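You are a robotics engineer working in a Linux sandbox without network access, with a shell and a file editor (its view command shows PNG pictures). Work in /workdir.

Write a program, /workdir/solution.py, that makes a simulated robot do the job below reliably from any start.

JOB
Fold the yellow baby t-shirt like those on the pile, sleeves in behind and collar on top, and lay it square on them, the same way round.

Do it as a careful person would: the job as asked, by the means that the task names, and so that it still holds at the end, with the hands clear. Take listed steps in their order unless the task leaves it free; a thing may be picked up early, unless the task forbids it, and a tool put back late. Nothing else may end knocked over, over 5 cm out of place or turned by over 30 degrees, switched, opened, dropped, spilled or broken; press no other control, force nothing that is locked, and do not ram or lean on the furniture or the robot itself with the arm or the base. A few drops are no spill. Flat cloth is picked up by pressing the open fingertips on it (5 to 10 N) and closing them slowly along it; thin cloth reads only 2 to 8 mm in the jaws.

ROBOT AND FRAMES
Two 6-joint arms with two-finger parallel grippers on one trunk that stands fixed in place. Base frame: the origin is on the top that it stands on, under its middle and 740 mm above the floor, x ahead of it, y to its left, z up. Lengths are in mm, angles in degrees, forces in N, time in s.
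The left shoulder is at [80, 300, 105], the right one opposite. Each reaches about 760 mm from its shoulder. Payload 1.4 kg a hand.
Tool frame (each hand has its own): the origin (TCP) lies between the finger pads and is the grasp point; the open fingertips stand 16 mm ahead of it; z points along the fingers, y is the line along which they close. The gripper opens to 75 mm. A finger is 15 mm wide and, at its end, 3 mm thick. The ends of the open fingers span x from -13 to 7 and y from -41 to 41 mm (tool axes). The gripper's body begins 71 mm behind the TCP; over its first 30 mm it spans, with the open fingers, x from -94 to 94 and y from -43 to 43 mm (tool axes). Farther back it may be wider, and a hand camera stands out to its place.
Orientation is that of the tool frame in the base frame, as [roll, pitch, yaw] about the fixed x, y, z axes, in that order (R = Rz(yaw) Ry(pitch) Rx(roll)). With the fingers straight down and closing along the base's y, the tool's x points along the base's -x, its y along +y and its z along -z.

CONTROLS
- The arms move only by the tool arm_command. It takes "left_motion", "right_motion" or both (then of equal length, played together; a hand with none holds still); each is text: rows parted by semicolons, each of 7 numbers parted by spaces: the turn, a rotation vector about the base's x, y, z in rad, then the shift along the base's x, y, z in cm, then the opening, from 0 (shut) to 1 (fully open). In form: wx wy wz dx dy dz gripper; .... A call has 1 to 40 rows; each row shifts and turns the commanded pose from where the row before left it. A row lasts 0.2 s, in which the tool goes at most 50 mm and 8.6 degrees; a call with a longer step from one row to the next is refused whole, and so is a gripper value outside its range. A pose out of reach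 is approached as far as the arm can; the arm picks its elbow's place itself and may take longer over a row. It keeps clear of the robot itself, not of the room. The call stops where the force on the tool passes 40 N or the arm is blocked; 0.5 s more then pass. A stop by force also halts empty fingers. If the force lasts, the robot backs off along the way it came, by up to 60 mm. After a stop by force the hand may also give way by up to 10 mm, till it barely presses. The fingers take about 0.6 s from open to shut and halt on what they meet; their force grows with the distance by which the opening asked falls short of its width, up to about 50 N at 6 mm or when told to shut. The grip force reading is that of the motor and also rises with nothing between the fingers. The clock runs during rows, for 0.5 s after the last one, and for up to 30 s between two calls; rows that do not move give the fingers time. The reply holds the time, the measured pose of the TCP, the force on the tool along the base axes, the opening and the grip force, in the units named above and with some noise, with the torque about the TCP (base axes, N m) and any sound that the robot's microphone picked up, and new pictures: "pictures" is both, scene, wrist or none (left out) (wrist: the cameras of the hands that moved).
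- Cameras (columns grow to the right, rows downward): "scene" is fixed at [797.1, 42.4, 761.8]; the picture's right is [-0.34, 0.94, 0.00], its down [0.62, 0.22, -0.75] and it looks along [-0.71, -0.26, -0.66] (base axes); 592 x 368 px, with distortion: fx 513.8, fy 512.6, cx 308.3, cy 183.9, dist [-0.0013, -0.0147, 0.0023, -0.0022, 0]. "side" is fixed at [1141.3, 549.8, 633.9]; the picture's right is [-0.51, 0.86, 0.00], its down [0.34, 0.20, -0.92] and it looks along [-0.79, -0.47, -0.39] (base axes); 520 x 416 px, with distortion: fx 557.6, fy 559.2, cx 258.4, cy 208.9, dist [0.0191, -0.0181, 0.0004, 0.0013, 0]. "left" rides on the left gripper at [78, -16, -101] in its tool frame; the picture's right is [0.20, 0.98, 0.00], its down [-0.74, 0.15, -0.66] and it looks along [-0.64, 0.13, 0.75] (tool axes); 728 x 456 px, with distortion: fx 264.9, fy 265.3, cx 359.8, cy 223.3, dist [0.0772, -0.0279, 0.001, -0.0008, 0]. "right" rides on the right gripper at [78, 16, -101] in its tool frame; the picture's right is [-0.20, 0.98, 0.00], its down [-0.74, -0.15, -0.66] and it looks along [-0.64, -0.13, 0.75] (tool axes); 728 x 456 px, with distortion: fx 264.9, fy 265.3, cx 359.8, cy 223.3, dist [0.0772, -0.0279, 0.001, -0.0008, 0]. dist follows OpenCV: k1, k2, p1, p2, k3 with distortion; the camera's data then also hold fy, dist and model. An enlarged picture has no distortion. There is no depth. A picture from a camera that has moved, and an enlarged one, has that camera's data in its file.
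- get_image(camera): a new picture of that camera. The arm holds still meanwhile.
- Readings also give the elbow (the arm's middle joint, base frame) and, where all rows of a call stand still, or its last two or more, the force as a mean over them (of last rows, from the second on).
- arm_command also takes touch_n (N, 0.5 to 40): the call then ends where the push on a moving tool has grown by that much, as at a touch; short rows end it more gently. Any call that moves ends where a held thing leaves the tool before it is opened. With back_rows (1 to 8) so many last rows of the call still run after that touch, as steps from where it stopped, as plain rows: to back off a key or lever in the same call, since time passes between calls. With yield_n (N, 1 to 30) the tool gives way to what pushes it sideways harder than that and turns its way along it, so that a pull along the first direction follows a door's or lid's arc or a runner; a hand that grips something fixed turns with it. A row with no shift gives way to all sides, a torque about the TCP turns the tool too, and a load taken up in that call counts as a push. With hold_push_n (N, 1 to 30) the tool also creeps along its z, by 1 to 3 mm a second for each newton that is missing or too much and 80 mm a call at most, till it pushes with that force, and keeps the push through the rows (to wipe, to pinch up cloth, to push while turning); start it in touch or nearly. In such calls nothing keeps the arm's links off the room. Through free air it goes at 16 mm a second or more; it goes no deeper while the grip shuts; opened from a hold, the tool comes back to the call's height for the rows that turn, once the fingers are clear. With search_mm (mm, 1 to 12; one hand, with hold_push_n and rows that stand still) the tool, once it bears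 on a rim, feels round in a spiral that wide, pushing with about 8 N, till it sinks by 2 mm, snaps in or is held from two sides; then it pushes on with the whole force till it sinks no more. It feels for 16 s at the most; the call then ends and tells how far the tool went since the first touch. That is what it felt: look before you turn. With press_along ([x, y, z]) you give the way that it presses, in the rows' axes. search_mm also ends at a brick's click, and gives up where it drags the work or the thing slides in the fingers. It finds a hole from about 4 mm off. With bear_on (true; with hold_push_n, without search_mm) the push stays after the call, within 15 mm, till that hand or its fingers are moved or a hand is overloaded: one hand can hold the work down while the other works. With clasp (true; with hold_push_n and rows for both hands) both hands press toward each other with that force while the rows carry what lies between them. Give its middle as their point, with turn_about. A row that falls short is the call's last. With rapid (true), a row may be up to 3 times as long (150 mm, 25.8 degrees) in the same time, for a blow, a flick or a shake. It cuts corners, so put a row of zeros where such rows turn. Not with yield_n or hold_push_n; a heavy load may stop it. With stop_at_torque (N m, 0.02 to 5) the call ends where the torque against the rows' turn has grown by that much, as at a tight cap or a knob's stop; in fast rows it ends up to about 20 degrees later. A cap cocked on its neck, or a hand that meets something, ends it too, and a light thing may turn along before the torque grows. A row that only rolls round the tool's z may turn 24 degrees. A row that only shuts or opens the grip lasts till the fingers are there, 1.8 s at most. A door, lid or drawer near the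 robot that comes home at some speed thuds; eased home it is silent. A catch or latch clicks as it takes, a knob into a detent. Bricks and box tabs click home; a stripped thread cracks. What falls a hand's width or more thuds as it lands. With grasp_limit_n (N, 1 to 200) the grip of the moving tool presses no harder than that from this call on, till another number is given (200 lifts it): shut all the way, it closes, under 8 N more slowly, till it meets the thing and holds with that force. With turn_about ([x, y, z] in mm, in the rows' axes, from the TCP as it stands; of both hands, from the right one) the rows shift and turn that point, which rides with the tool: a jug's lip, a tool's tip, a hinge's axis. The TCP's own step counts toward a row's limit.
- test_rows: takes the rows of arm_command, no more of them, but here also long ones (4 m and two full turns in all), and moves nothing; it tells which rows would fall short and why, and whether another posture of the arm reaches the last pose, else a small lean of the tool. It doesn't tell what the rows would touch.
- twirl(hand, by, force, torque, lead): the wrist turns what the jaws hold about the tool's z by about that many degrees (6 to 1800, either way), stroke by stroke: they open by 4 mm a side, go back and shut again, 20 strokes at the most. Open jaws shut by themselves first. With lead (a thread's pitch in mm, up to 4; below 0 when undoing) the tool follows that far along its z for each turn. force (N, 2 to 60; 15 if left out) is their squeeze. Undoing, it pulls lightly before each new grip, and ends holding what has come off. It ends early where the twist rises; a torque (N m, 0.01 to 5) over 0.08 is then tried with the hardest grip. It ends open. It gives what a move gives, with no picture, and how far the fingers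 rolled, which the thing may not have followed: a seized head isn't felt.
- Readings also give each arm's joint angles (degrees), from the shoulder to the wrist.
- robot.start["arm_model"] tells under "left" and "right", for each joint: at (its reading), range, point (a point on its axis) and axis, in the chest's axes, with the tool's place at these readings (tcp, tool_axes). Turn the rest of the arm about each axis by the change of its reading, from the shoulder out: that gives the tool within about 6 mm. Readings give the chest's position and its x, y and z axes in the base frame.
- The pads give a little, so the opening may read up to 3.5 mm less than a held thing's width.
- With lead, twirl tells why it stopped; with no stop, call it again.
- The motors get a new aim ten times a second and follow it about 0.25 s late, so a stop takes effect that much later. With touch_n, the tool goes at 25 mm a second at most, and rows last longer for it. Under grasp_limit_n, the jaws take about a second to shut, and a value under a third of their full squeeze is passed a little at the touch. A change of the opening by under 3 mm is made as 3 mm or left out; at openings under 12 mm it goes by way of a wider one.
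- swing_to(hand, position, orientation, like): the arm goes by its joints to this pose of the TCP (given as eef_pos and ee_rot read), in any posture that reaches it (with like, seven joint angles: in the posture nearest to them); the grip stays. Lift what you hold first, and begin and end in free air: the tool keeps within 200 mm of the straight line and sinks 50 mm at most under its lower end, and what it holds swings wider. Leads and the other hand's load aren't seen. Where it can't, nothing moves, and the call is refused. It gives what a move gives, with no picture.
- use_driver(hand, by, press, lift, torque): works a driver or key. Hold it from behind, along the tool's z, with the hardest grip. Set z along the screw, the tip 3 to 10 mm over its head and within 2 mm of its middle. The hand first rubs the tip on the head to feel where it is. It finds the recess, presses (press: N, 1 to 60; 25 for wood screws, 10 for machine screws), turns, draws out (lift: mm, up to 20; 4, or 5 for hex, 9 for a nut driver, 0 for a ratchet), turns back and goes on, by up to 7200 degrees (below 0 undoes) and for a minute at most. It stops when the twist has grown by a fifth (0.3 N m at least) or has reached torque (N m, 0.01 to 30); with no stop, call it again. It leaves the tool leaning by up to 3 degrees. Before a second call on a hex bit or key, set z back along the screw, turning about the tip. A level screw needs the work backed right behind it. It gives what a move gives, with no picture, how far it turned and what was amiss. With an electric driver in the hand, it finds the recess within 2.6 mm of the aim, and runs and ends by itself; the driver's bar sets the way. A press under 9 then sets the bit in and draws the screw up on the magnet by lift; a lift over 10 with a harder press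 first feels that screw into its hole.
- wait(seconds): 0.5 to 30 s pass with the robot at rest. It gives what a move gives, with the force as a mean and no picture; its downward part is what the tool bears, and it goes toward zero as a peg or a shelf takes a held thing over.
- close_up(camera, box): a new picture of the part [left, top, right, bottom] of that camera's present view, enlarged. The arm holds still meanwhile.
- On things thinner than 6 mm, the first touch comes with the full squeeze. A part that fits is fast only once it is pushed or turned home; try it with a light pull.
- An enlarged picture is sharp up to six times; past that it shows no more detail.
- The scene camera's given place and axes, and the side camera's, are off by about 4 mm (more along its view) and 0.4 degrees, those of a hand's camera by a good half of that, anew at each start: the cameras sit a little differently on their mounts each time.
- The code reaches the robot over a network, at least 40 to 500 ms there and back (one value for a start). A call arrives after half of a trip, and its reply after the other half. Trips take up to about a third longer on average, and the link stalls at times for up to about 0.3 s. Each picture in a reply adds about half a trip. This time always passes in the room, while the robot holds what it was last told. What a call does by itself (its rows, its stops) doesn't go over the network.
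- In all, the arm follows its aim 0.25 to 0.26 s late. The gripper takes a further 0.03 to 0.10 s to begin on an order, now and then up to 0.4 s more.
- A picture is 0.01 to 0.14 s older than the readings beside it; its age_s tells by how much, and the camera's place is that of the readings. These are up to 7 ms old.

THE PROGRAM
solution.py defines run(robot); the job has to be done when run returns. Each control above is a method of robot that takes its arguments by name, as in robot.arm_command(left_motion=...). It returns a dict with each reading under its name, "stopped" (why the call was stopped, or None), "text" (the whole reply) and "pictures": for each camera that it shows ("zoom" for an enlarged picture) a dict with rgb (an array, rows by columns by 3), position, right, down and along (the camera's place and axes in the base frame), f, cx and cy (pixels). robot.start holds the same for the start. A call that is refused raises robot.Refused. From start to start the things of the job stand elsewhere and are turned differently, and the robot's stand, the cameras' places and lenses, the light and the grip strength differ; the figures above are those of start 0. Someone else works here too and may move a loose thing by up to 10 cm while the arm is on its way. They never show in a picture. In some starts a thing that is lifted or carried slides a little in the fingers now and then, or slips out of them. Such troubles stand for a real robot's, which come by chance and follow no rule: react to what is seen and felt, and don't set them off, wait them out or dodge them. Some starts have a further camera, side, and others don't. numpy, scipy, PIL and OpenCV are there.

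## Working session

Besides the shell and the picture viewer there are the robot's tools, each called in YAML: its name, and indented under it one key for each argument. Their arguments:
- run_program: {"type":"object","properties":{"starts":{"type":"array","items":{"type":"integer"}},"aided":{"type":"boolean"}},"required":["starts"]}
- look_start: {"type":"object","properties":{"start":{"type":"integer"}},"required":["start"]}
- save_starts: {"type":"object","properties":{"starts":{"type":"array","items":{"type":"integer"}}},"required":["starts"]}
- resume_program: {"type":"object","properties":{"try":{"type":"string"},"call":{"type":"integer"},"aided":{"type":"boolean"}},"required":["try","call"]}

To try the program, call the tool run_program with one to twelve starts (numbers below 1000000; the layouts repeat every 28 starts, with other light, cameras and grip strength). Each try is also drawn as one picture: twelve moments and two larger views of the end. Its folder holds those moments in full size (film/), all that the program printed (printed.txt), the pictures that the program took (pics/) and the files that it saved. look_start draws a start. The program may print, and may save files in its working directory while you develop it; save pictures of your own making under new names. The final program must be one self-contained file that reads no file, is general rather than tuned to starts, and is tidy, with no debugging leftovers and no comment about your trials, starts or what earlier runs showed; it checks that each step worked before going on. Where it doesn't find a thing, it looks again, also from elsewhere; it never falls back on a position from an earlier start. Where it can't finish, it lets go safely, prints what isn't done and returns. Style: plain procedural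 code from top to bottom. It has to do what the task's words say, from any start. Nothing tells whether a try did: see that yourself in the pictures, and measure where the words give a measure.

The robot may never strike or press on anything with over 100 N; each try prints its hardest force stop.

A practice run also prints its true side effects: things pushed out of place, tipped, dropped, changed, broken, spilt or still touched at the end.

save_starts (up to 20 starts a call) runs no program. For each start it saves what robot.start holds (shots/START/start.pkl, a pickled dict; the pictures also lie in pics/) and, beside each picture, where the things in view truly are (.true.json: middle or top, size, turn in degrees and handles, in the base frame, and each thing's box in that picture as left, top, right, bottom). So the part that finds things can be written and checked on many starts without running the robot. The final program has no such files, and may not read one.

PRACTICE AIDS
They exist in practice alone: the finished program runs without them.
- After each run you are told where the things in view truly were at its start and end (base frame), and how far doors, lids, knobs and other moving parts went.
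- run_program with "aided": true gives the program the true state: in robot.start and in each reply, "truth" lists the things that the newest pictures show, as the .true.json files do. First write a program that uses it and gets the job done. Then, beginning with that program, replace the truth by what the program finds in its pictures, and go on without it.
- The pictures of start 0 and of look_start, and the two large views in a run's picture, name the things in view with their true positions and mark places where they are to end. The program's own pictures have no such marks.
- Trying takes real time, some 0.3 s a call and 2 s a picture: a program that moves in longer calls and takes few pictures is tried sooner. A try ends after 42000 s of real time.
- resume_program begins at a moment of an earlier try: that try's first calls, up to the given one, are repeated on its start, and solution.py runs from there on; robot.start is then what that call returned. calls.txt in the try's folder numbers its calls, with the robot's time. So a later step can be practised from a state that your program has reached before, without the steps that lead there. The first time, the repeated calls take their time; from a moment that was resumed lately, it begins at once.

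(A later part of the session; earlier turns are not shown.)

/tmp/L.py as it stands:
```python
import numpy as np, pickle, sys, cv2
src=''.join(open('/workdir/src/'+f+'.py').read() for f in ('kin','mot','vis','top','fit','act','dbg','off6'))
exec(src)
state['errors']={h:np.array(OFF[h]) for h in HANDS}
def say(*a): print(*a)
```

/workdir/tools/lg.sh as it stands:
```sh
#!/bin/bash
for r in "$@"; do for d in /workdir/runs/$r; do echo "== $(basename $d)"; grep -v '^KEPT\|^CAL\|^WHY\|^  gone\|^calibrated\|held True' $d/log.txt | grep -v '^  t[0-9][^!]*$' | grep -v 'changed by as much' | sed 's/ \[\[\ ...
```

```bash
cd /workdir && ls; ls -d runs/* 2>/dev/null | tail -15; cat tools/sum.sh tools/rv.py tools/feas.py tools/L.py tools/mock.py
```

```text
__pycache__
build.sh
old
pics
runs
shots
solution.py
src
start0
tools
view
runs/059_start7
runs/059_start9
runs/060_start22
runs/061_start28
runs/061_start29
runs/061_start32
runs/061_start33
runs/061_start35
runs/061_start37
runs/061_start39
runs/061_start42
runs/061_start46
runs/061_start47
runs/061_start50
runs/061_start54
#!/bin/bash
# compact story of runs
cd /workdir; W=130 tools/lg.sh "$@" | grep -v '  pile \[\|^EDGE' | sed 's/\.\([] ,]\)/\1/g; s/  */ /g; s/^SPREAD.*)\] /SP /; s/ True 430.0//; s/^ t[0-9].*!! /!!/; s/\[ /[/g; s/-0\b/0/g; s/widths //; s/short //; s/sleeves //; s/ \[[01], [01], [01], [01]\]//'"; s/[(]'\(.\)[a-z]*', '\(.\)[a-z]*'[)]/\1\2/g" | awk '/^==/{printf "\n%s\n",$0;next}{printf "%s;",$0}' | cut -c1-${C:-2600}
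# rv.py RUNGLOB : strip, packet and result of every stacking, enlarged
exec(open('/workdir/tools/L.py').read())
T=[]; k=float(os.environ.get('K',1.25))
def tile(f,z,cam,H,W=115):
    D=load(f[14:-4]); m=shirt_mask(D['cameras'],z); P=points_of(m); mid=(P.min(0)+P.max(0))/2
    if floor_at(mid): z+=45; m=shirt_mask(D['cameras'],z); mid=state['pile'][0]
    c=min(D['cameras'],key=lambda c:length(c['position'][:2]-mid)+(m&~top_view(c,z)[1]).sum()/10)
    im=np.clip(top_view(c,z)[0]*140,0,255).astype(np.uint8)
    pb=box(state['pile'],(-85,85),(-79,79)); im[pb&~grown(pb,-1)&(np.indices(CELLS).sum(0)%8<3)]=(0,0,255)
    for j in ((D.get('plan') or {}).get('jobs') or {}).values(): q=cell(j['spot']); cv2.circle(im,(int(q[1]),int(q[0])),2,(255,0,0),-1)
    q=cell(mid); im=np.pad(im,((H,H),(W,W),(0,0)))[q[0]:q[0]+2*H,q[1]:q[1]+2*W][::-1,::-1]
    im=cv2.resize(im,None,fx=k,fy=k,interpolation=cv2.INTER_CUBIC); cv2.putText(im,f.split('start')[1][:-4],(3,14),0,0.5,(255,255,255),1); return im
for d in sorted(sum((glob.glob('/workdir/runs/'+a) for a in sys.argv[1:]),[])):
    F=sorted(glob.glob(d+'/top*.pkl'))
    for i,f in enumerate(F):
        if f.endswith('_end.pkl') and i>1: T.append(np.vstack([tile(F[i-2],10,0,180),tile(F[i-1],20,0,112),tile(f,20,0,112)]))
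n=int(os.environ.get('N',6))
for j in range(0,len(T),n): montage(T[j:j+n],n,'abcdef'[j//n])
print(len(T))
exec(open('/workdir/tools/L.py').read())
import time
R=[(0,122),(195,122),(195,162),(250,190),(295,103),(325,43),(315,0)]
SHIRT=np.array(R+[(u,-v) for u,v in R[::-1]],float)
def poly(frame,P): return cv2.fillPoly(np.zeros(CELLS,np.uint8),[np.round(out_of(frame,P)-CORNER)[:,::-1].astype(np.int32)],1)>0
def clipv(P,lo,hi): return np.c_[P[:,0],np.clip(P[:,1],lo,hi)]
PILES=[p for p in json.load(open('/workdir/tools/piles.json')) if len(p)>1]
def setup(p):
    state['pile']=frame_at(p[1:3],p[3]+90); state['pile size']=np.array([166.,152]); state['edge']=p[1]+200 if p[2]>0 else FARTHEST; state['farthest']=FARTHEST+150*(p[2]>0)
    state['clear']=(distance_to(box(state['pile'],(-65,65),(-60,60)))-15).clip(0)
    if p[2]<0: state['clear']=np.minimum(state['clear'],distance_to(box(frame_at((421,227),8),(-105,105),(-120,120))))
state['errors']={h:np.zeros(15) for h in HANDS}
import numpy as np, pickle, sys, cv2, glob, json, os
exec(''.join(open('/workdir/src/'+f+'.py').read() for f in ('kin','mot','vis','top','fit','act','fold','dbg','off6')))
state['errors']={h:np.array(OFF[h]) for h in HANDS}
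state.update(edge=485., farthest=725., least=300., pile=frame_at((291,194),182), held=[], grey={}, clear=np.full(CELLS,999.)); state['pile size']=np.array([160.,150])
def say(*a): print(*[round(float(x), 2) if isinstance(x, (float, np.floating)) else x for x in a])
def load(name):
    D=pickle.load(open(glob.glob('/workdir/runs/'+name+'*.pkl')[0],'rb')); state.update(D.get('state',{})); state['cameras']=D['cameras']; [c.setdefault('hidden',own_hand_mask(c)) for c in D['cameras']]
    if 'taken' in D: state['clear']=distance_to(np.unpackbits(D['taken']).reshape(CELLS)>0)
    return D
def montage(T,n,out='a'):
    T=list(T)
    while len(T)%n: T.append(0*T[0])
    cv2.imwrite('/workdir/view/%s.png'%out,np.vstack([np.hstack(T[i:i+n]) for i in range(0,len(T),n)])[:,:,::-1])
"""Kinematic stand-in for the robot, to catch code errors and bad poses."""
import sys, pickle, os, runpy, numpy as np, cv2
sys.path.insert(0,'/workdir/tools'); sys.path.insert(0,'/workdir/src')
import kin, cam as C
from scipy.spatial.transform import Rotation as Rot
R=[(0,122),(195,122),(195,162),(250,190),(295,103),(325,43),(315,0)]
SHIRT=np.array(R+[(u,-v) for u,v in R[::-1]],float)
def clipv(P,lo,hi): return np.c_[P[:,0],np.clip(P[:,1],lo,hi)]
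X0,YC=[float(v) for v in os.environ.get('PLACE','160,-56').split(',')]
F=np.array([X0,YC]); D=np.array([0,0])
SCENES=[np.array([(200,-300),(400,-250),(350,-100),(220,-150.)]),np.c_[390-np.minimum(SHIRT[:,0],230),SHIRT[:,1]-130],np.c_[290+SHIRT[:,1],15-np.minimum(SHIRT[:,0],200)],SHIRT+F,clipv(SHIRT,-200,75)+F+D,clipv(SHIRT,-73,73)+F+D,np.c_[np.maximum(SHIRT[:,0],167),clipv(SHIRT,-77,77)[:,1]]+F+D]
class Mock:
    class Refused(Exception): pass
    def __init__(s,n,poly=None):
        s.start=pickle.load(open(f'/workdir/shots/{n}/start.pkl','rb')); s.t=0; s.held=0; s.rng=np.random.default_rng(n)
        s.p={h:np.array(s.start[h+'_eef_pos']) for h in kin.HANDS}; s.R={h:Rot.from_euler('xyz',s.start[h+'_ee_rot'],degrees=True).as_matrix() for h in kin.HANDS}
        s.p0=dict(s.p); s.R0=dict(s.R); s.w={h:75. for h in kin.HANDS}; s.place(); s.calls=0; s.scene=int(os.environ.get('SCENE',0)); s.holding=False
        import json,glob
        s.pile=[t for f in glob.glob(f'/workdir/shots/{n}/pics/*.true.json') for t in json.load(open(f))['things'] if t['name'].startswith('folded') and t['centre'][2]>20]
    def place(s):
        a=s.rng.normal(0,12); s.M=kin.rot('z',a)[:2,:2]; s.o=np.array([150,-130])+s.rng.normal(0,10,2)
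    def truth(s):
        w=lambda p:(list(s.M@np.array(p,float)+s.o)+[2.])
        return [dict(name='baby t-shirt',own_corners=[[*SCENES[min(s.scene,len(SCENES)-1)][i],2.] for i in (0,-1,3,-4)],neck=w((320,0)),centre=w((160,0)),lies_open=0.7,top_z=10)]+s.pile[:1]
    def pic(s,name):
        c=dict(s.start['pictures'][name])
        if name in s.p:
            T=s.R[name]@s.R0[name].T; c['position']=s.p[name]+T@(c['position']-s.p0[name])
            for k in('right','down','along'): c[k]=T@c[k]
        H,W=c['rgb'].shape[:2]; im=np.full((H,W,3),(130,126,118),np.uint8)
        def fill(P,z,col):
            P=np.concatenate([np.linspace(a,b,12) for a,b in zip(P,np.roll(P,-1,0))]); uv=C.project(c,np.c_[P,np.full(len(P),z)]); uv=uv[uv[:,0]>-5e3]
            if len(uv)>2: cv2.fillPoly(im,[uv.astype(np.int32)],col)
        for t in s.pile[:1]: fill(np.array([(-74,-80),(74,-80),(74,80),(-74,80)])@kin.rot('z',t['yaw'])[:2,:2].T+t['centre'][:2],40,(145,158,128))
        for t in s.pile[:1]: fill(np.array([(-20,40),(20,40),(20,46),(-20,46)])@kin.rot('z',t['yaw'])[:2,:2].T+t['centre'][:2],40,(95,104,84))
        fill(SCENES[min(s.scene,len(SCENES)-1)],5,(190,150,70)); c['rgb']=im; return c
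    def reply(s,pics=()):
        r=dict(stopped=None,text='',time_s=s.t,pictures={n:s.pic(n) for n in pics},truth=s.truth())
        for h in s.p: r.update({h+'_eef_pos':list(s.p[h]),h+'_ee_rot':list(Rot.from_matrix(s.R[h]).as_euler('xyz',degrees=True)),h+'_width':s.w[h],h+'_wrist_force':[0,0,0],h+'_grip_force':10})
        return r
    def arm_command(s,left_motion=None,right_motion=None,pictures='none',rapid=False,**kw):
        M={h:np.array([[float(v) for v in r.split()] for r in m.split(';')]) for h,m in(('left',left_motion),('right',right_motion)) if m}
        n={len(m) for m in M.values()}; assert len(n)==1 and max(n)<=40; n=max(n); k=3 if rapid else 1; s.calls+=1; st=None; warn={}
        for i in range(n):
            for h,m in M.items():
                r=m[i]; assert np.linalg.norm(r[3:6])<=5*k+1e-3 and np.linalg.norm(r[:3])<=0.1501*k and 0<=r[6]<=1,(h,r)
                s.p[h]=s.p[h]+r[3:6]*10; s.R[h]=Rot.from_rotvec(r[:3]).as_matrix()@s.R[h]; s.w[h]=max(r[6]*75,4.0*s.holding)
                q,mg=G['joints_for'](h,*G['offset'](h,s.p[h],s.R[h],1))
                mg=mg.min()
                if mg<-1.5: warn[h,'joint']=(i,q.round(),round(mg),s.p[h].round())
                rm=G['room_for'](h,*G['offset'](h,s.p[h],s.R[h],1))[0].min()
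                if rm<min(mg,0)-1: warn[h,'self']=(i,round(rm*2+10),s.p[h].round())
                b=G['arm_balls'](h,q)
                if (b[0][17:,2]-b[1][17:]).min()<0: warn[h,'table']=(i,s.p[h].round())
            g=G['gaps'](*[G['arm_balls'](h,G['joints_for'](h,s.p[h],s.R[h])[0]) for h in s.p]).min()
            if g<5: warn['arms']=(i,round(g),s.p['left'].round(),s.p['right'].round())
        if 'hold_push_n' in kw:
            s.scene+=1; s.holding=True
            for h in M: s.w[h]=4.0
        if s.holding: s.held+=n*0.2+0.7
        if min(s.w[h] for h in M)>10: s.holding=False
        for k,v in warn.items(): print('WARN call',s.calls,k,v)
        s.t+=n*0.2+0.7
        r=s.reply({'none':[],'wrist':list(M),'scene':['scene'],'both':['scene']+list(M)}[pictures]); r['stopped']=st; return r
    def get_image(s,camera): return dict(pictures={camera:s.pic(camera)},text='',stopped=None,truth=s.truth())
    def close_up(s,camera,box):
        c=s.pic(camera); l,t,r,b=box; k=c['rgb'].shape[1]/(r-l); c['rgb']=cv2.resize(c['rgb'][int(t):int(b),int(l):int(r)],None,fx=k,fy=k)
        c['f']*=k; c['cx']=(c['cx']-l)*k; c['cy']=(c['cy']-t)*k; c.pop('fy'); c.pop('dist'); return dict(pictures={'zoom':c},text='',stopped=None)
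    def wait(s,seconds): s.t+=seconds; return s.reply()
if __name__=='__main__':
    os.makedirs('/tmp/mock',exist_ok=True); os.chdir('/tmp/mock'); os.system('rm -f /tmp/mock/*')
    G={}; exec(open('/workdir/solution.py').read(),G); G['OFF']={h:np.zeros(15) for h in kin.HANDS}; G['calibrate']=lambda:True
    for n in sys.argv[1:]:
        m=Mock(int(n)); G['run'](m); print('mock',n,'t',round(m.t),'held',round(m.held),'calls',m.calls)
```

```bash
cd /workdir && C=2400 tools/sum.sh '061*' | cut -c1-2400; N=5 K=1.5 python3 tools/rv.py '061*'
```

```text
== 061_start28
SP 0;MISSED right;MISSED right;MISSED right;SP 0;SP 0;SP 381; span 401; flat? [412 -130] 180 [248 248 252 252] [58 79 72 83 61] [203 197];HEM [412 -130] -180 turn 202; span 213; flat? [313 27] -89 [250 250 251 253] [-11 -13 -12 -11 -12] [166 183];HEM [312 27] -88 direct 203; span 198;!!left hand;SP 319; span 384;HEM [410 -160] 177 up direct 202; span 206;SP 368; span 371;SP 247; span 277;HEM [308 54] -75 up direct 163;!!right hand o;MISSED left right;!!left hand;!!left hand ou;MISSED left right;!!left hand;!!right han;MISSED left right;!!left hand;!!right hand o;HEM [309 55] -75 up direct 162; span 171;SP 371; span 370;SP 269 False 430.0; span 244;HEM [420 -81] -167 up direct 190; span 200; flat? [133 -144] 2 [231 205 190 179] [0 0 0 18 23] [134 120];SP 361; span 397;SP 253; span 301;HEM [272 48] -81 up direct 193; span 214; flat? [148 -132] 3 [247 242 242 241] [0 0 0 0 3] [150 206];SLIDE [146 -110] [55 102 235 118];END 19 2986;
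== 061_start29
SP 0;SP 0;SP 392; span 408;SP 412; span 407;HEM [400 -153] -177 up direct 194; span 200; flat? [166 -107] 6 [231 222 219 213] [22 0 0 0 -11] [150 136];HEM [166 -109] 2 direct 182; span 220; flat? [178 -89] 1 [244 244 248 244] [0 0 0 0 0] [165 187];SIDE 1.0 [rb, ls]; held [83 84 90 56]; held [79 79 80 51]; edges [174 -93] 2.3 [79 80 82 84 83 82 80] [119 124 123 121 161 176 133];SLIDE [170 -20] [55 60 235 62]; edges [176 -21] -5.6 [79 84 87 89 89 91 92] [121 123 123 121 160 190 135];SIDE -1.0 [lb, rs]; held [90 89 87 85]; held [81 81 78 78]; edges [171 -26] -4.3 [79 83 86 88 89 89 87] [75 79 83 86 84 85 86];HALF 336.84;PACKET [319 -32] -5.68 [181 172] 181.18 0.92; pile now [277 191] -174.21 [17950, 5724, 9071];RESULT [-88 71 -84 95] turn 0.56 [160 179] 0.96 collar [177 -4] 0.72;SP 0 False 250.0;SP 206; span 189;HEM [156 -70] 3 up turn 192; span 210; flat? [296 15] -85 [257 263 292 312] [100 33 41 73 71] [176 147];HEM [300 15] -90 direct 207; span 213; flat? [428 -6] -151 [208 220 231 256] [62 60 26 5 -4] [191 165];HEM [430 -7] -145 turn 158; span 165;SP 357; span 380;SP 265 False 430.0; span 257;HEM [416 -45] -158 up direct 190;END 19 3208;
== 061_start32
SP 0;SP 0;SP 0;!!right ;SP 0;!!right ;SP 324;MISSED right; span 392; held False;SP 219; span 256; flat? [296 97] -78 [210 218 222 226] [57 71 59 68 41] [136 138];HEM [296 97] -82 direct 164; held False; flat? [203 -30] 6 [232 234 234 229] [0 0 0 0 0] [156 153];HEM [202 -25] 9 direct 182; span 198;!!right;SP 309;MISSED right;MISSED right;MISSED right;SP 304; span 303;SP 0;MISSED right;MISSED right;MISSED right;SP 346;MOVED;SP 0;MISSED right;SP 0;!!right;SP 325; span 390;!!right;SP 260; span 257;SP 356; span 398;SP 272;MISSED right; span 249;SP 306;END 19 3094;
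== 061_start33
SP 0;SP 382; span 398; flat? [409 -127] 180 [249 250 251 251] [65 85 75 86 63] [202 201];HEM [408 -124] -180 turn 200; span 210; flat? [309 24] -88 [255 255 259 258] [-10 -6 -7 -6 -3] [139 170];HEM [303 23] -88 direct 207; span 211; flat? [136 -85] 5 [251 254 254 253] [0 0 0 0 0] [198 195];SLIDE [126 -120] [55 -106 235 -137]; edges [123 -126] 3.9 [127 131 131 131 174 202 165] [125 126 127 127 174 194 160];SIDE 1.0 [rb, ls]; held [77 75 72 79]; edges [116 -129] 6.2 [83 81 78 74 67 60 66] [126 126 127 127 173 198 163];SLIDE [126 -20] [55 62 235 41]; edges [129 -34] 0.7 [87 87 83 78 70 65 73] [125 126 127 127 173 201 165];SIDE -1.0 [lb, rs]; held [79 80 82 84]; edges [126 -47] 1.8 [88 87 83 77 70 60 61] [70 68 71 78 82 86 92];HALF 333.69;PACKET [261 -52] 0.28 [185 160] 184.83 0.94; pile now [243 204] -177.58 [9314, 4812, 4180];RESULT [-87 62 -80 90] turn 0.33 [149 170] 0.92 collar [94 31] 0.39;SP 0 False 250.0;SP 200; span 186;SP 0;SP 360; span 380;SP 334; span 337; flat? [289 -251] 99 [222 212 178 191] [22 33 13 -2 15] [117 132];SP 372; span 402;SP 387; span 392;HEM [393 -142] -177 up direct 194; span 209; flat? [131 -76] 3 [240 238 232 228] [0 0 0 0 0] [171 162];SP 393;END 19 2916;
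== 061_start35
END 0 136;
== 061_start37
SP 0;MISSED right;MISSED right;MISSED right;SP 0;SP 375; span 404; flat? [403 -119] -177 [248 253 256 259] [76 94 83 89 66] [205 199];HEM [404 -121] -175 turn 199; span 218; flat? [306 15] -92 [252 254 254 252] [-5 -5 -12 1 -23] [168 155];HEM [303 15] -93 direct 204; span 211; flat? [172 -111] 6 [248 250 253 254] [0 0 0 0 0] [160 205];SLIDE [168 -90] [25 103 25 -104]; edges [170 -99] 3.8 [121 119 124 124 126 152 140] [125 124 125 127 171 201 172];SIDE 1.0 [rb, ls]; held [80 109 106 68]; held [73 87 78 45]; edges [167 -96] 2.7 [81 79 79 78 76 70 69] [125 125 126 127 168 196 180];SLIDE [168 -20] [55 59 235 50]; edges [169 -24] -4.1 [87 86 83 81 78 74 72] [125 125 126 127 168 197 176];SIDE -1.0 [lb, rs]; held [88 86 85 84]; held [82 78 76 75]; edges [168 -32] -3.5 [87 86 83 81 77 73 69] [80 73 74 76 79 83 82];HALF 343.68;PACKET [307 -38] -6.22 [193 159] 193.24 0.91; pile now [293 200] -179.16 [2170, 5159, 6814];RESULT [-106 96 -76 88] turn 6.47 [191 165] 0.85 collar [196 -10] 0.65;SP 0 False 250.0;SP 199; span 202;SP 0;SP 393; span 408;SP 397; span 400; flat? [401 -154] 176 [251 253 253 251] [69 90 82 92 72] [204 198];HEM [401 -154] 176 turn 204; span 216; flat? [308 15] -90 [252 253 253 252] [-6 -7 -10 -11 -18] [181 153];HEM [305 15] -91 direct 204; span 210; flat? [170 -105] 5 [248 249 252 252] [0 0 0 0 0] [173 200];SIDE 1.0 [rb, ls];END 19 2802;
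== 061_start39
SP 0;SP 0;SP 339; span 392;SP 294; span 324;SP 390; span 406;!!right ;SP 377; span 397;HEM [398 -66] -179 up direct 204; span 213; flat? [159 -40] -2 [250 251 249 246] [0 0 0 0 2] [168 176];SIDE 1.0 [rb, ls]; held [73 82 94 96]; held [67 73 84 85]; edges [158 -38] -1.4 [79 82 80 74 70 74 69] [125 126 125 124 124 156 176];SIDE -1.0 [lb, rs]; held [61 75 84 86]; edges [156 -50] 2.5 [80 82 80 74 68 68 63] [73 67 66 67 69 86 98];HALF 335.39;PACKET [303 -47] 0.24 [178 163] 177.69 0.88; pile now [247 265] -171.99 [1240, 4064, 881];RESULT [-91 58 -92 89] turn 4.23 [148 180] 0.82 collar [142 45] 0.47;SP 0 False 250.0;SP 250; span 316;HEM [276 -152] 122 up direct 184; span 218; flat? [150 -39] -2 [246 243 240 236] [6 0 0 0 -9] [186 131];HEM [150 -42] -4 direct 198; span 215; flat? [171 -44] 4 [249 247 244 241] [0 0 0 0 0] [193 152];SIDE 1.0 [rb, ls]; held [76 76 76 76]; edges [167 -42] 3.7 [76 76 76 76 77 79 77] [124 124 121 119 143 150 130];SIDE -1.0 [lb, rs]; held [91 96 101 53]; held [78 77 81 82]; edges [168 -54] 6.3 [76 76 76 76 76 77 74] [75 79 80 82 81 83 87];HALF 329.39;PACKET [314 -39] 5.59 [173 157] 174.21 0.95;END 19 2949;
== 061_start42
SP 0;SP 348; span 398;!!right h;SP 383; span 396; flat? [408 -97] 178 [235 236 239 243] [73 96 89 100 77] [186 198];HEM [408 -96] 180 turn 186; span 208; flat? [320 20] -90 [241 244 244 246] [1 8 5 9 12] [174 158];HEM [320 20] -87 direct 191; span 210; flat? [172 -46] 3 [236 239 244 245] [-12 -2 -7 -1 -3] [188 158];SLIDE [170 -70] [55 -100 235 -137]; edges [167 -79] 5.0 [117 117 124 124 163 189 149] [119 120 121 124 136 157 154];SIDE 1.0 [rb, ls]; held [92 91 88 85]; held [86 84 81 13]; edges [159 -80] 7.1 [74 78 80 78 74 70 63] [119 120 120 124 139 161 160];SLIDE [170 -20] [55 58 235 50]; edges [172 -27] -2.5 [83 85 86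 85 80 76 71] [118 120 122 124 140 156 153];SIDE -1.0 [lb, rs]; held [88 101 89 58]; held [73 89 72 40]; edges [169 -37] -1.4 [83 86 86 84 81 76 68] [73 67 67 66 64 62 61];HALF 334.64;PACKET [307 -34] -2.44 [183 150] 182.66 0.91;RESULT [86 259 349 533] turn 159.42 [154 176] 0.87 collar [87 36] 0.34;SP 210; span 210;HEM [305 -179] 125 up direct 177; span 206; flat? [181 -52] -1 [243 226 222 219] [58 56 36 38 36] [165 136];HEM [181 -56] -1 direct 201; span 212; flat? [172 -47] 0 [238 239 241 243] [29 29 25 24 23] [169 166];HEM [172 -50] 0 direct 195; span 211; flat? [176 -40] -3 [234 238 239 240] [28 27 21 23 21] [173 173];SP 336; span 357;SP 269; span 270; flat? [429 -42] 169 [235 235 234 244] [33 47 50 70 59] [185 152];HEM [428 -49] 172 turn 186; span 211;HEM [316 25] -89 up direct 202;END 19 2879;
== 061_start46
SP 0;SP 383; span 402; flat? [399 -135] -179 [249 249 252 258] [74 93 83 91 70] [200 204];HEM [399 -134] -178 turn 201; span 210; flat? [310 25] -89 [253 254 255 257] [-11 -12 -10 -9 -8] [143 161];HEM [307 25] -89 direct 204; span 211; flat? [144 -141] 6 [246 249 256 256] [0 0 0 0 0] [177 177];SIDE 1.0 [rb, ls]; held [85 85 85 40]; held [82 81 81 37]; edges [142 -136] 4.3 [83 83 86 90 91 93 92] [122 124 126 126 165 169 151];SLIDE [143 -45] [55 63 235 72]; edges [145 -52] -3.0 [85 90 93 93 94 96 95] [123 124 125 127 171 196 157];SIDE -1.0 [lb, rs]; held [91 88 86 82]; held [84 82 80 75]; edges [141 -69] 0.5 [86 90 92 93 94 95 95] [71 73 79 85 79 79 75];HALF 336.21;PACKET [288 -70] 5.98 [179 177] 179.24 0.91; pile now [281 151] 177.7 [23752, 7667, 8832];RESULT [-83 73 -90 95] turn 3.48 [154 182] 0.97 collar [175 7] 0.7;SP 0 False 250.0;SP 253; span 366;HEM [281 -262] 123 up direct 194; span 208; flat? [147 -132] 7 [238 233 222 226] [0 0 0 0 8] [141 162];HEM [147 -141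] 2 direct 190; span 219; flat? [151 -131] 2 [243 240 241 242] [0 0 0 0 0] [149 180];SIDE 1.0 [rb, ls]; held [-67 -64 -16 112]; held [83 82 80 97]; edges [149 -127] 1.9 [78 80 79 78 73 70 82] [119 119 120 117 156 174 153];SLIDE [143 -30] [55 60 235 50]; edges [154 -44] 1.4 [79 82 83 81 79 78 94] [119 119 119 117 155 179 147];SIDE -1.0 [lb, rs]; held [100 97 100 89]; held [88 89 86 76]; edges [150 -52] 2.6 [78 82 82 82 80 77 95] [76 83 86 85 79 71 65];HALF 331.22;PACKET [298 -54] 12.25 [181 166] 180.58 0.91; pile now [282 151] 178.24 [24212, 4244, 8237];RESULT [-82 88 -90 84] turn 0.96 [171 173] 0.88 collar [184 -6] 0.72;END 18 2895;
== 061_start47
SP 0;SP 0;MISSED right;MISSED right;MISSED right;SP 0;SP 330; span 364;SP 209; span 224; flat? [426 -61] -174 [240 234 225 211] [48 52 28 31 43] [122 139];HEM [426 -61] -173 turn 192; span 209; flat? [308 21] -90 [251 246 240 236] [24 21 -10 -8 1] [125 132];HEM [305 21] -92 direct 202; span 209; flat? [176 -88] 3 [249 245 238 231] [18 31 -1 0 12] [125 133];HEM [176 -86] 2 direct 200; span 215; flat? [167 -88] 1 [253 253 248 241] [17 26 1 15 13] [130 128];SP 349; span 362;SP 288; span 309; flat? [300 -210] 114 [221 209 190 152] [107 91 18 60 173] [111 113];HEM [301 -210] 116 turn 174; span 212; flat? [301 19] -92 [243 245 239 231] [23 11 -5 14 20] [151 170];HEM [310 19] -91 direct 195; span 206; flat? [174 -82] -1 [246 245 239 228] [14 1 -6 19 12] [132 171];HEM [173 -77] 0 direct 197; span 213; flat? [177 -80] -3 [248 250 247 242] [11 0 -5 9 9] [151 172];SIDE 1.0 [rb, ls]; held [86 115 111 69]; held [79 93 86 47]; edges [170 -82] -2.0 [77 81 82 80 77 70 67] [123 123 125 123 169 169 129];SLIDE [170 -20] [55 60 235 51]; edges [178 -36] 1.6 [82 85 86 87 86 81 77] [123 124 124 120 172 178 125];SIDE -1.0 [lb, rs]; held [83 81 82 24];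 held [87 80 32 21]; edges [174 -43] 3.3 [81 85 86 87 86 79 76] [76 73 77 82 80 86 86];HALF 329.94;PACKET [312 -35] 1.42 [182 171] 182.5 0.91;RESULT [118 295 386 582] turn 165.56 [160 194] 0.85 collar [178 -9] 0.64;SP 0;END 19 2882;
== 061_start50
SP 0;SP 368; span 396; flat? [394 -109] -175 [238 246 251 270] [79 96 85 95 72] [215 186];HEM [394 -105] -172 turn 189; span 206; flat? [302 23] -88 [245 253 254 255] [-8 -9 -9 -8 -9] [161 170];HEM [302 23] -87 direct 196; span 197; flat? [174 -94] 3 [249 255 256 256] [0 0 0 0 -7] [175 170];SLIDE [170 -110] [55 -107 235 -137]; edges [164 -112] 3.1 [123 127 129 130 176 173 158] [123 127 127 126 150 169 160];SIDE 1.0 [rb, ls]; held [78 90 87 39]; held [69 79 77 30]; edges [161 -110] 2.6 [79 77 77 77 72 69 76] [123 127 128 127 126 171 161];SLIDE [170 -20] [55 57 235 49]; edges [172 -26] -2.6 [84 82 80 79 73 71 83] [123 127 127 127 147 170 161];SIDE -1.0 [lb, rs]; held [83 110 114 90]; held [71 87 88 72]; edges [168 -43] 1.1 [85 82 80 79 73 66 73] [52 52 66 74 78 80 85];SP 345; span 377;SP 297; span 323;HEM [413 -92] -172 up direct 195; span 218; flat? [166 -85] 1 [230 236 231 221] [7 0 0 10 19] [168 170];HEM [166 -80] 0 direct 181; span 213; flat? [170 -108] -1 [247 250 247 244] [0 0 0 0 10] [160 155];SLIDE [170 -85] [55 105 235 131]; edges [171 -98] -3.1 [124 125 126 124 167 161 121] [121 125 125 123 146 144 130];SIDE 1.0 [rb, ls]; held [81 93 98 48]; held [74 79 88 31]; edges [166 -95] -2.6 [75 78 79 79 75 75 76] [121 125 125 123 151 148 135];SLIDE [170 -20] [55 57 235 56]; edges [171 -22] -6.1 [79 82 83 83 79 81 89] [121 125 125 123 165 182 147];SIDE -1.0 [lb, rs]; held [96 93 89 87]; held [85 80 79 77]; edges [164 -36] -3.4 [78 82 83 83 82 80 85] [76 73 74 85 85 87 86];HALF 327.86;PACKET [298 -54] 0.1 [178 172] 186.04 0.92; pile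 now [283 178] -171.59 [23908, 4094, 6094];RESULT [-90 75 -89 96] turn 0.65 [163 185] 0.93 collar [182 4] 0.65;SP 0 False 250.0;END 19 2630;
== 061_start54
SP 0;SP 381; span 399; flat? [401 -121] -176 [241 247 253 255] [79 99 89 95 72] [204 202];HEM [401 -119] -174 turn 197; span 209; flat? [310 25] -90 [246 248 252 255] [-12 -11 -10 -11 -10] [161 168];HEM [308 25] -90 direct 198; span 216; flat? [176 -138] 5 [243 240 250 252] [-14 -12 -15 -11 -10] [150 168];SLIDE [170 -115] [55 99 235 120]; edges [178 -133] 4.2 [125 128 130 128 130 144 145] [121 122 123 125 137 164 162];SIDE 1.0 [rb, ls]; held [77 92 94 70]; held [74 77 78 55]; edges [175 -128] 3.7 [79 78 80 79 79 78 76] [121 122 123 126 134 164 164];SLIDE [170 -20] [55 58 235 58]; edges [175 -25] -4.4 [80 83 82 81 81 79 76] [121 122 123 125 165 176 170];SIDE -1.0 [lb, rs]; held [71 76 75 39]; edges [173 -33] -2.2 [80 83 82 81 80 76 71] [76 72 70 73 73 71 82];HALF 332.99;PACKET [316 -35] -4.73 [177 160] 178.08 0.94; pile now [330 167] -178.36 [18319, 6465, 7026];RESULT [-78 80 -85 89] turn -1.32 [158 175] 0.92 collar [136 39] 0.43;SP 0 False 250.0;SP 195; span 191;SP 0;SP 405; span 393;HEM [415 -118] -172 up direct 204; span 209; flat? [161 -127] 4 [246 235 242 237] [-10 -12 -20 -12 -9] [184 192];SIDE 1.0 None; edges [162 -127] 5.0 [125 114 121 118 116 179 129] [121 121 120 118 157 186 158];SIDE 1.0 None; edges [161 -127] 4.5 [125 114 121 119 118 181 130] [122 120 120 117 153 184 158];SIDE 1.0 None; edges [164 -127] 4.2 [124 113 121 119 118 181 127] [121 120 120 117 117 185 163];SIDE 1.0 [rb, ls]; held [91 91 89 85]; held [83 81 79 76]; edges [159 -128] 4.8 [80 82 85 84 84 80 74] [121 120 120 118 151 185 159];SLIDE [170 -20] [55 62 235 61]; edges [173 -21] -5.2 [82 89 91 90 89 88 83] [121 120 120 117 160 189 152];SIDE -1.0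 [lb, rs]; held [79 83 86 92]; held [76 81 80 79]; edges [170 -28] -4.2 [83 89 90 90 88 85 79] [73 74 74 73 71 77 82];HALF 334.65;END 19 17847;
10
```

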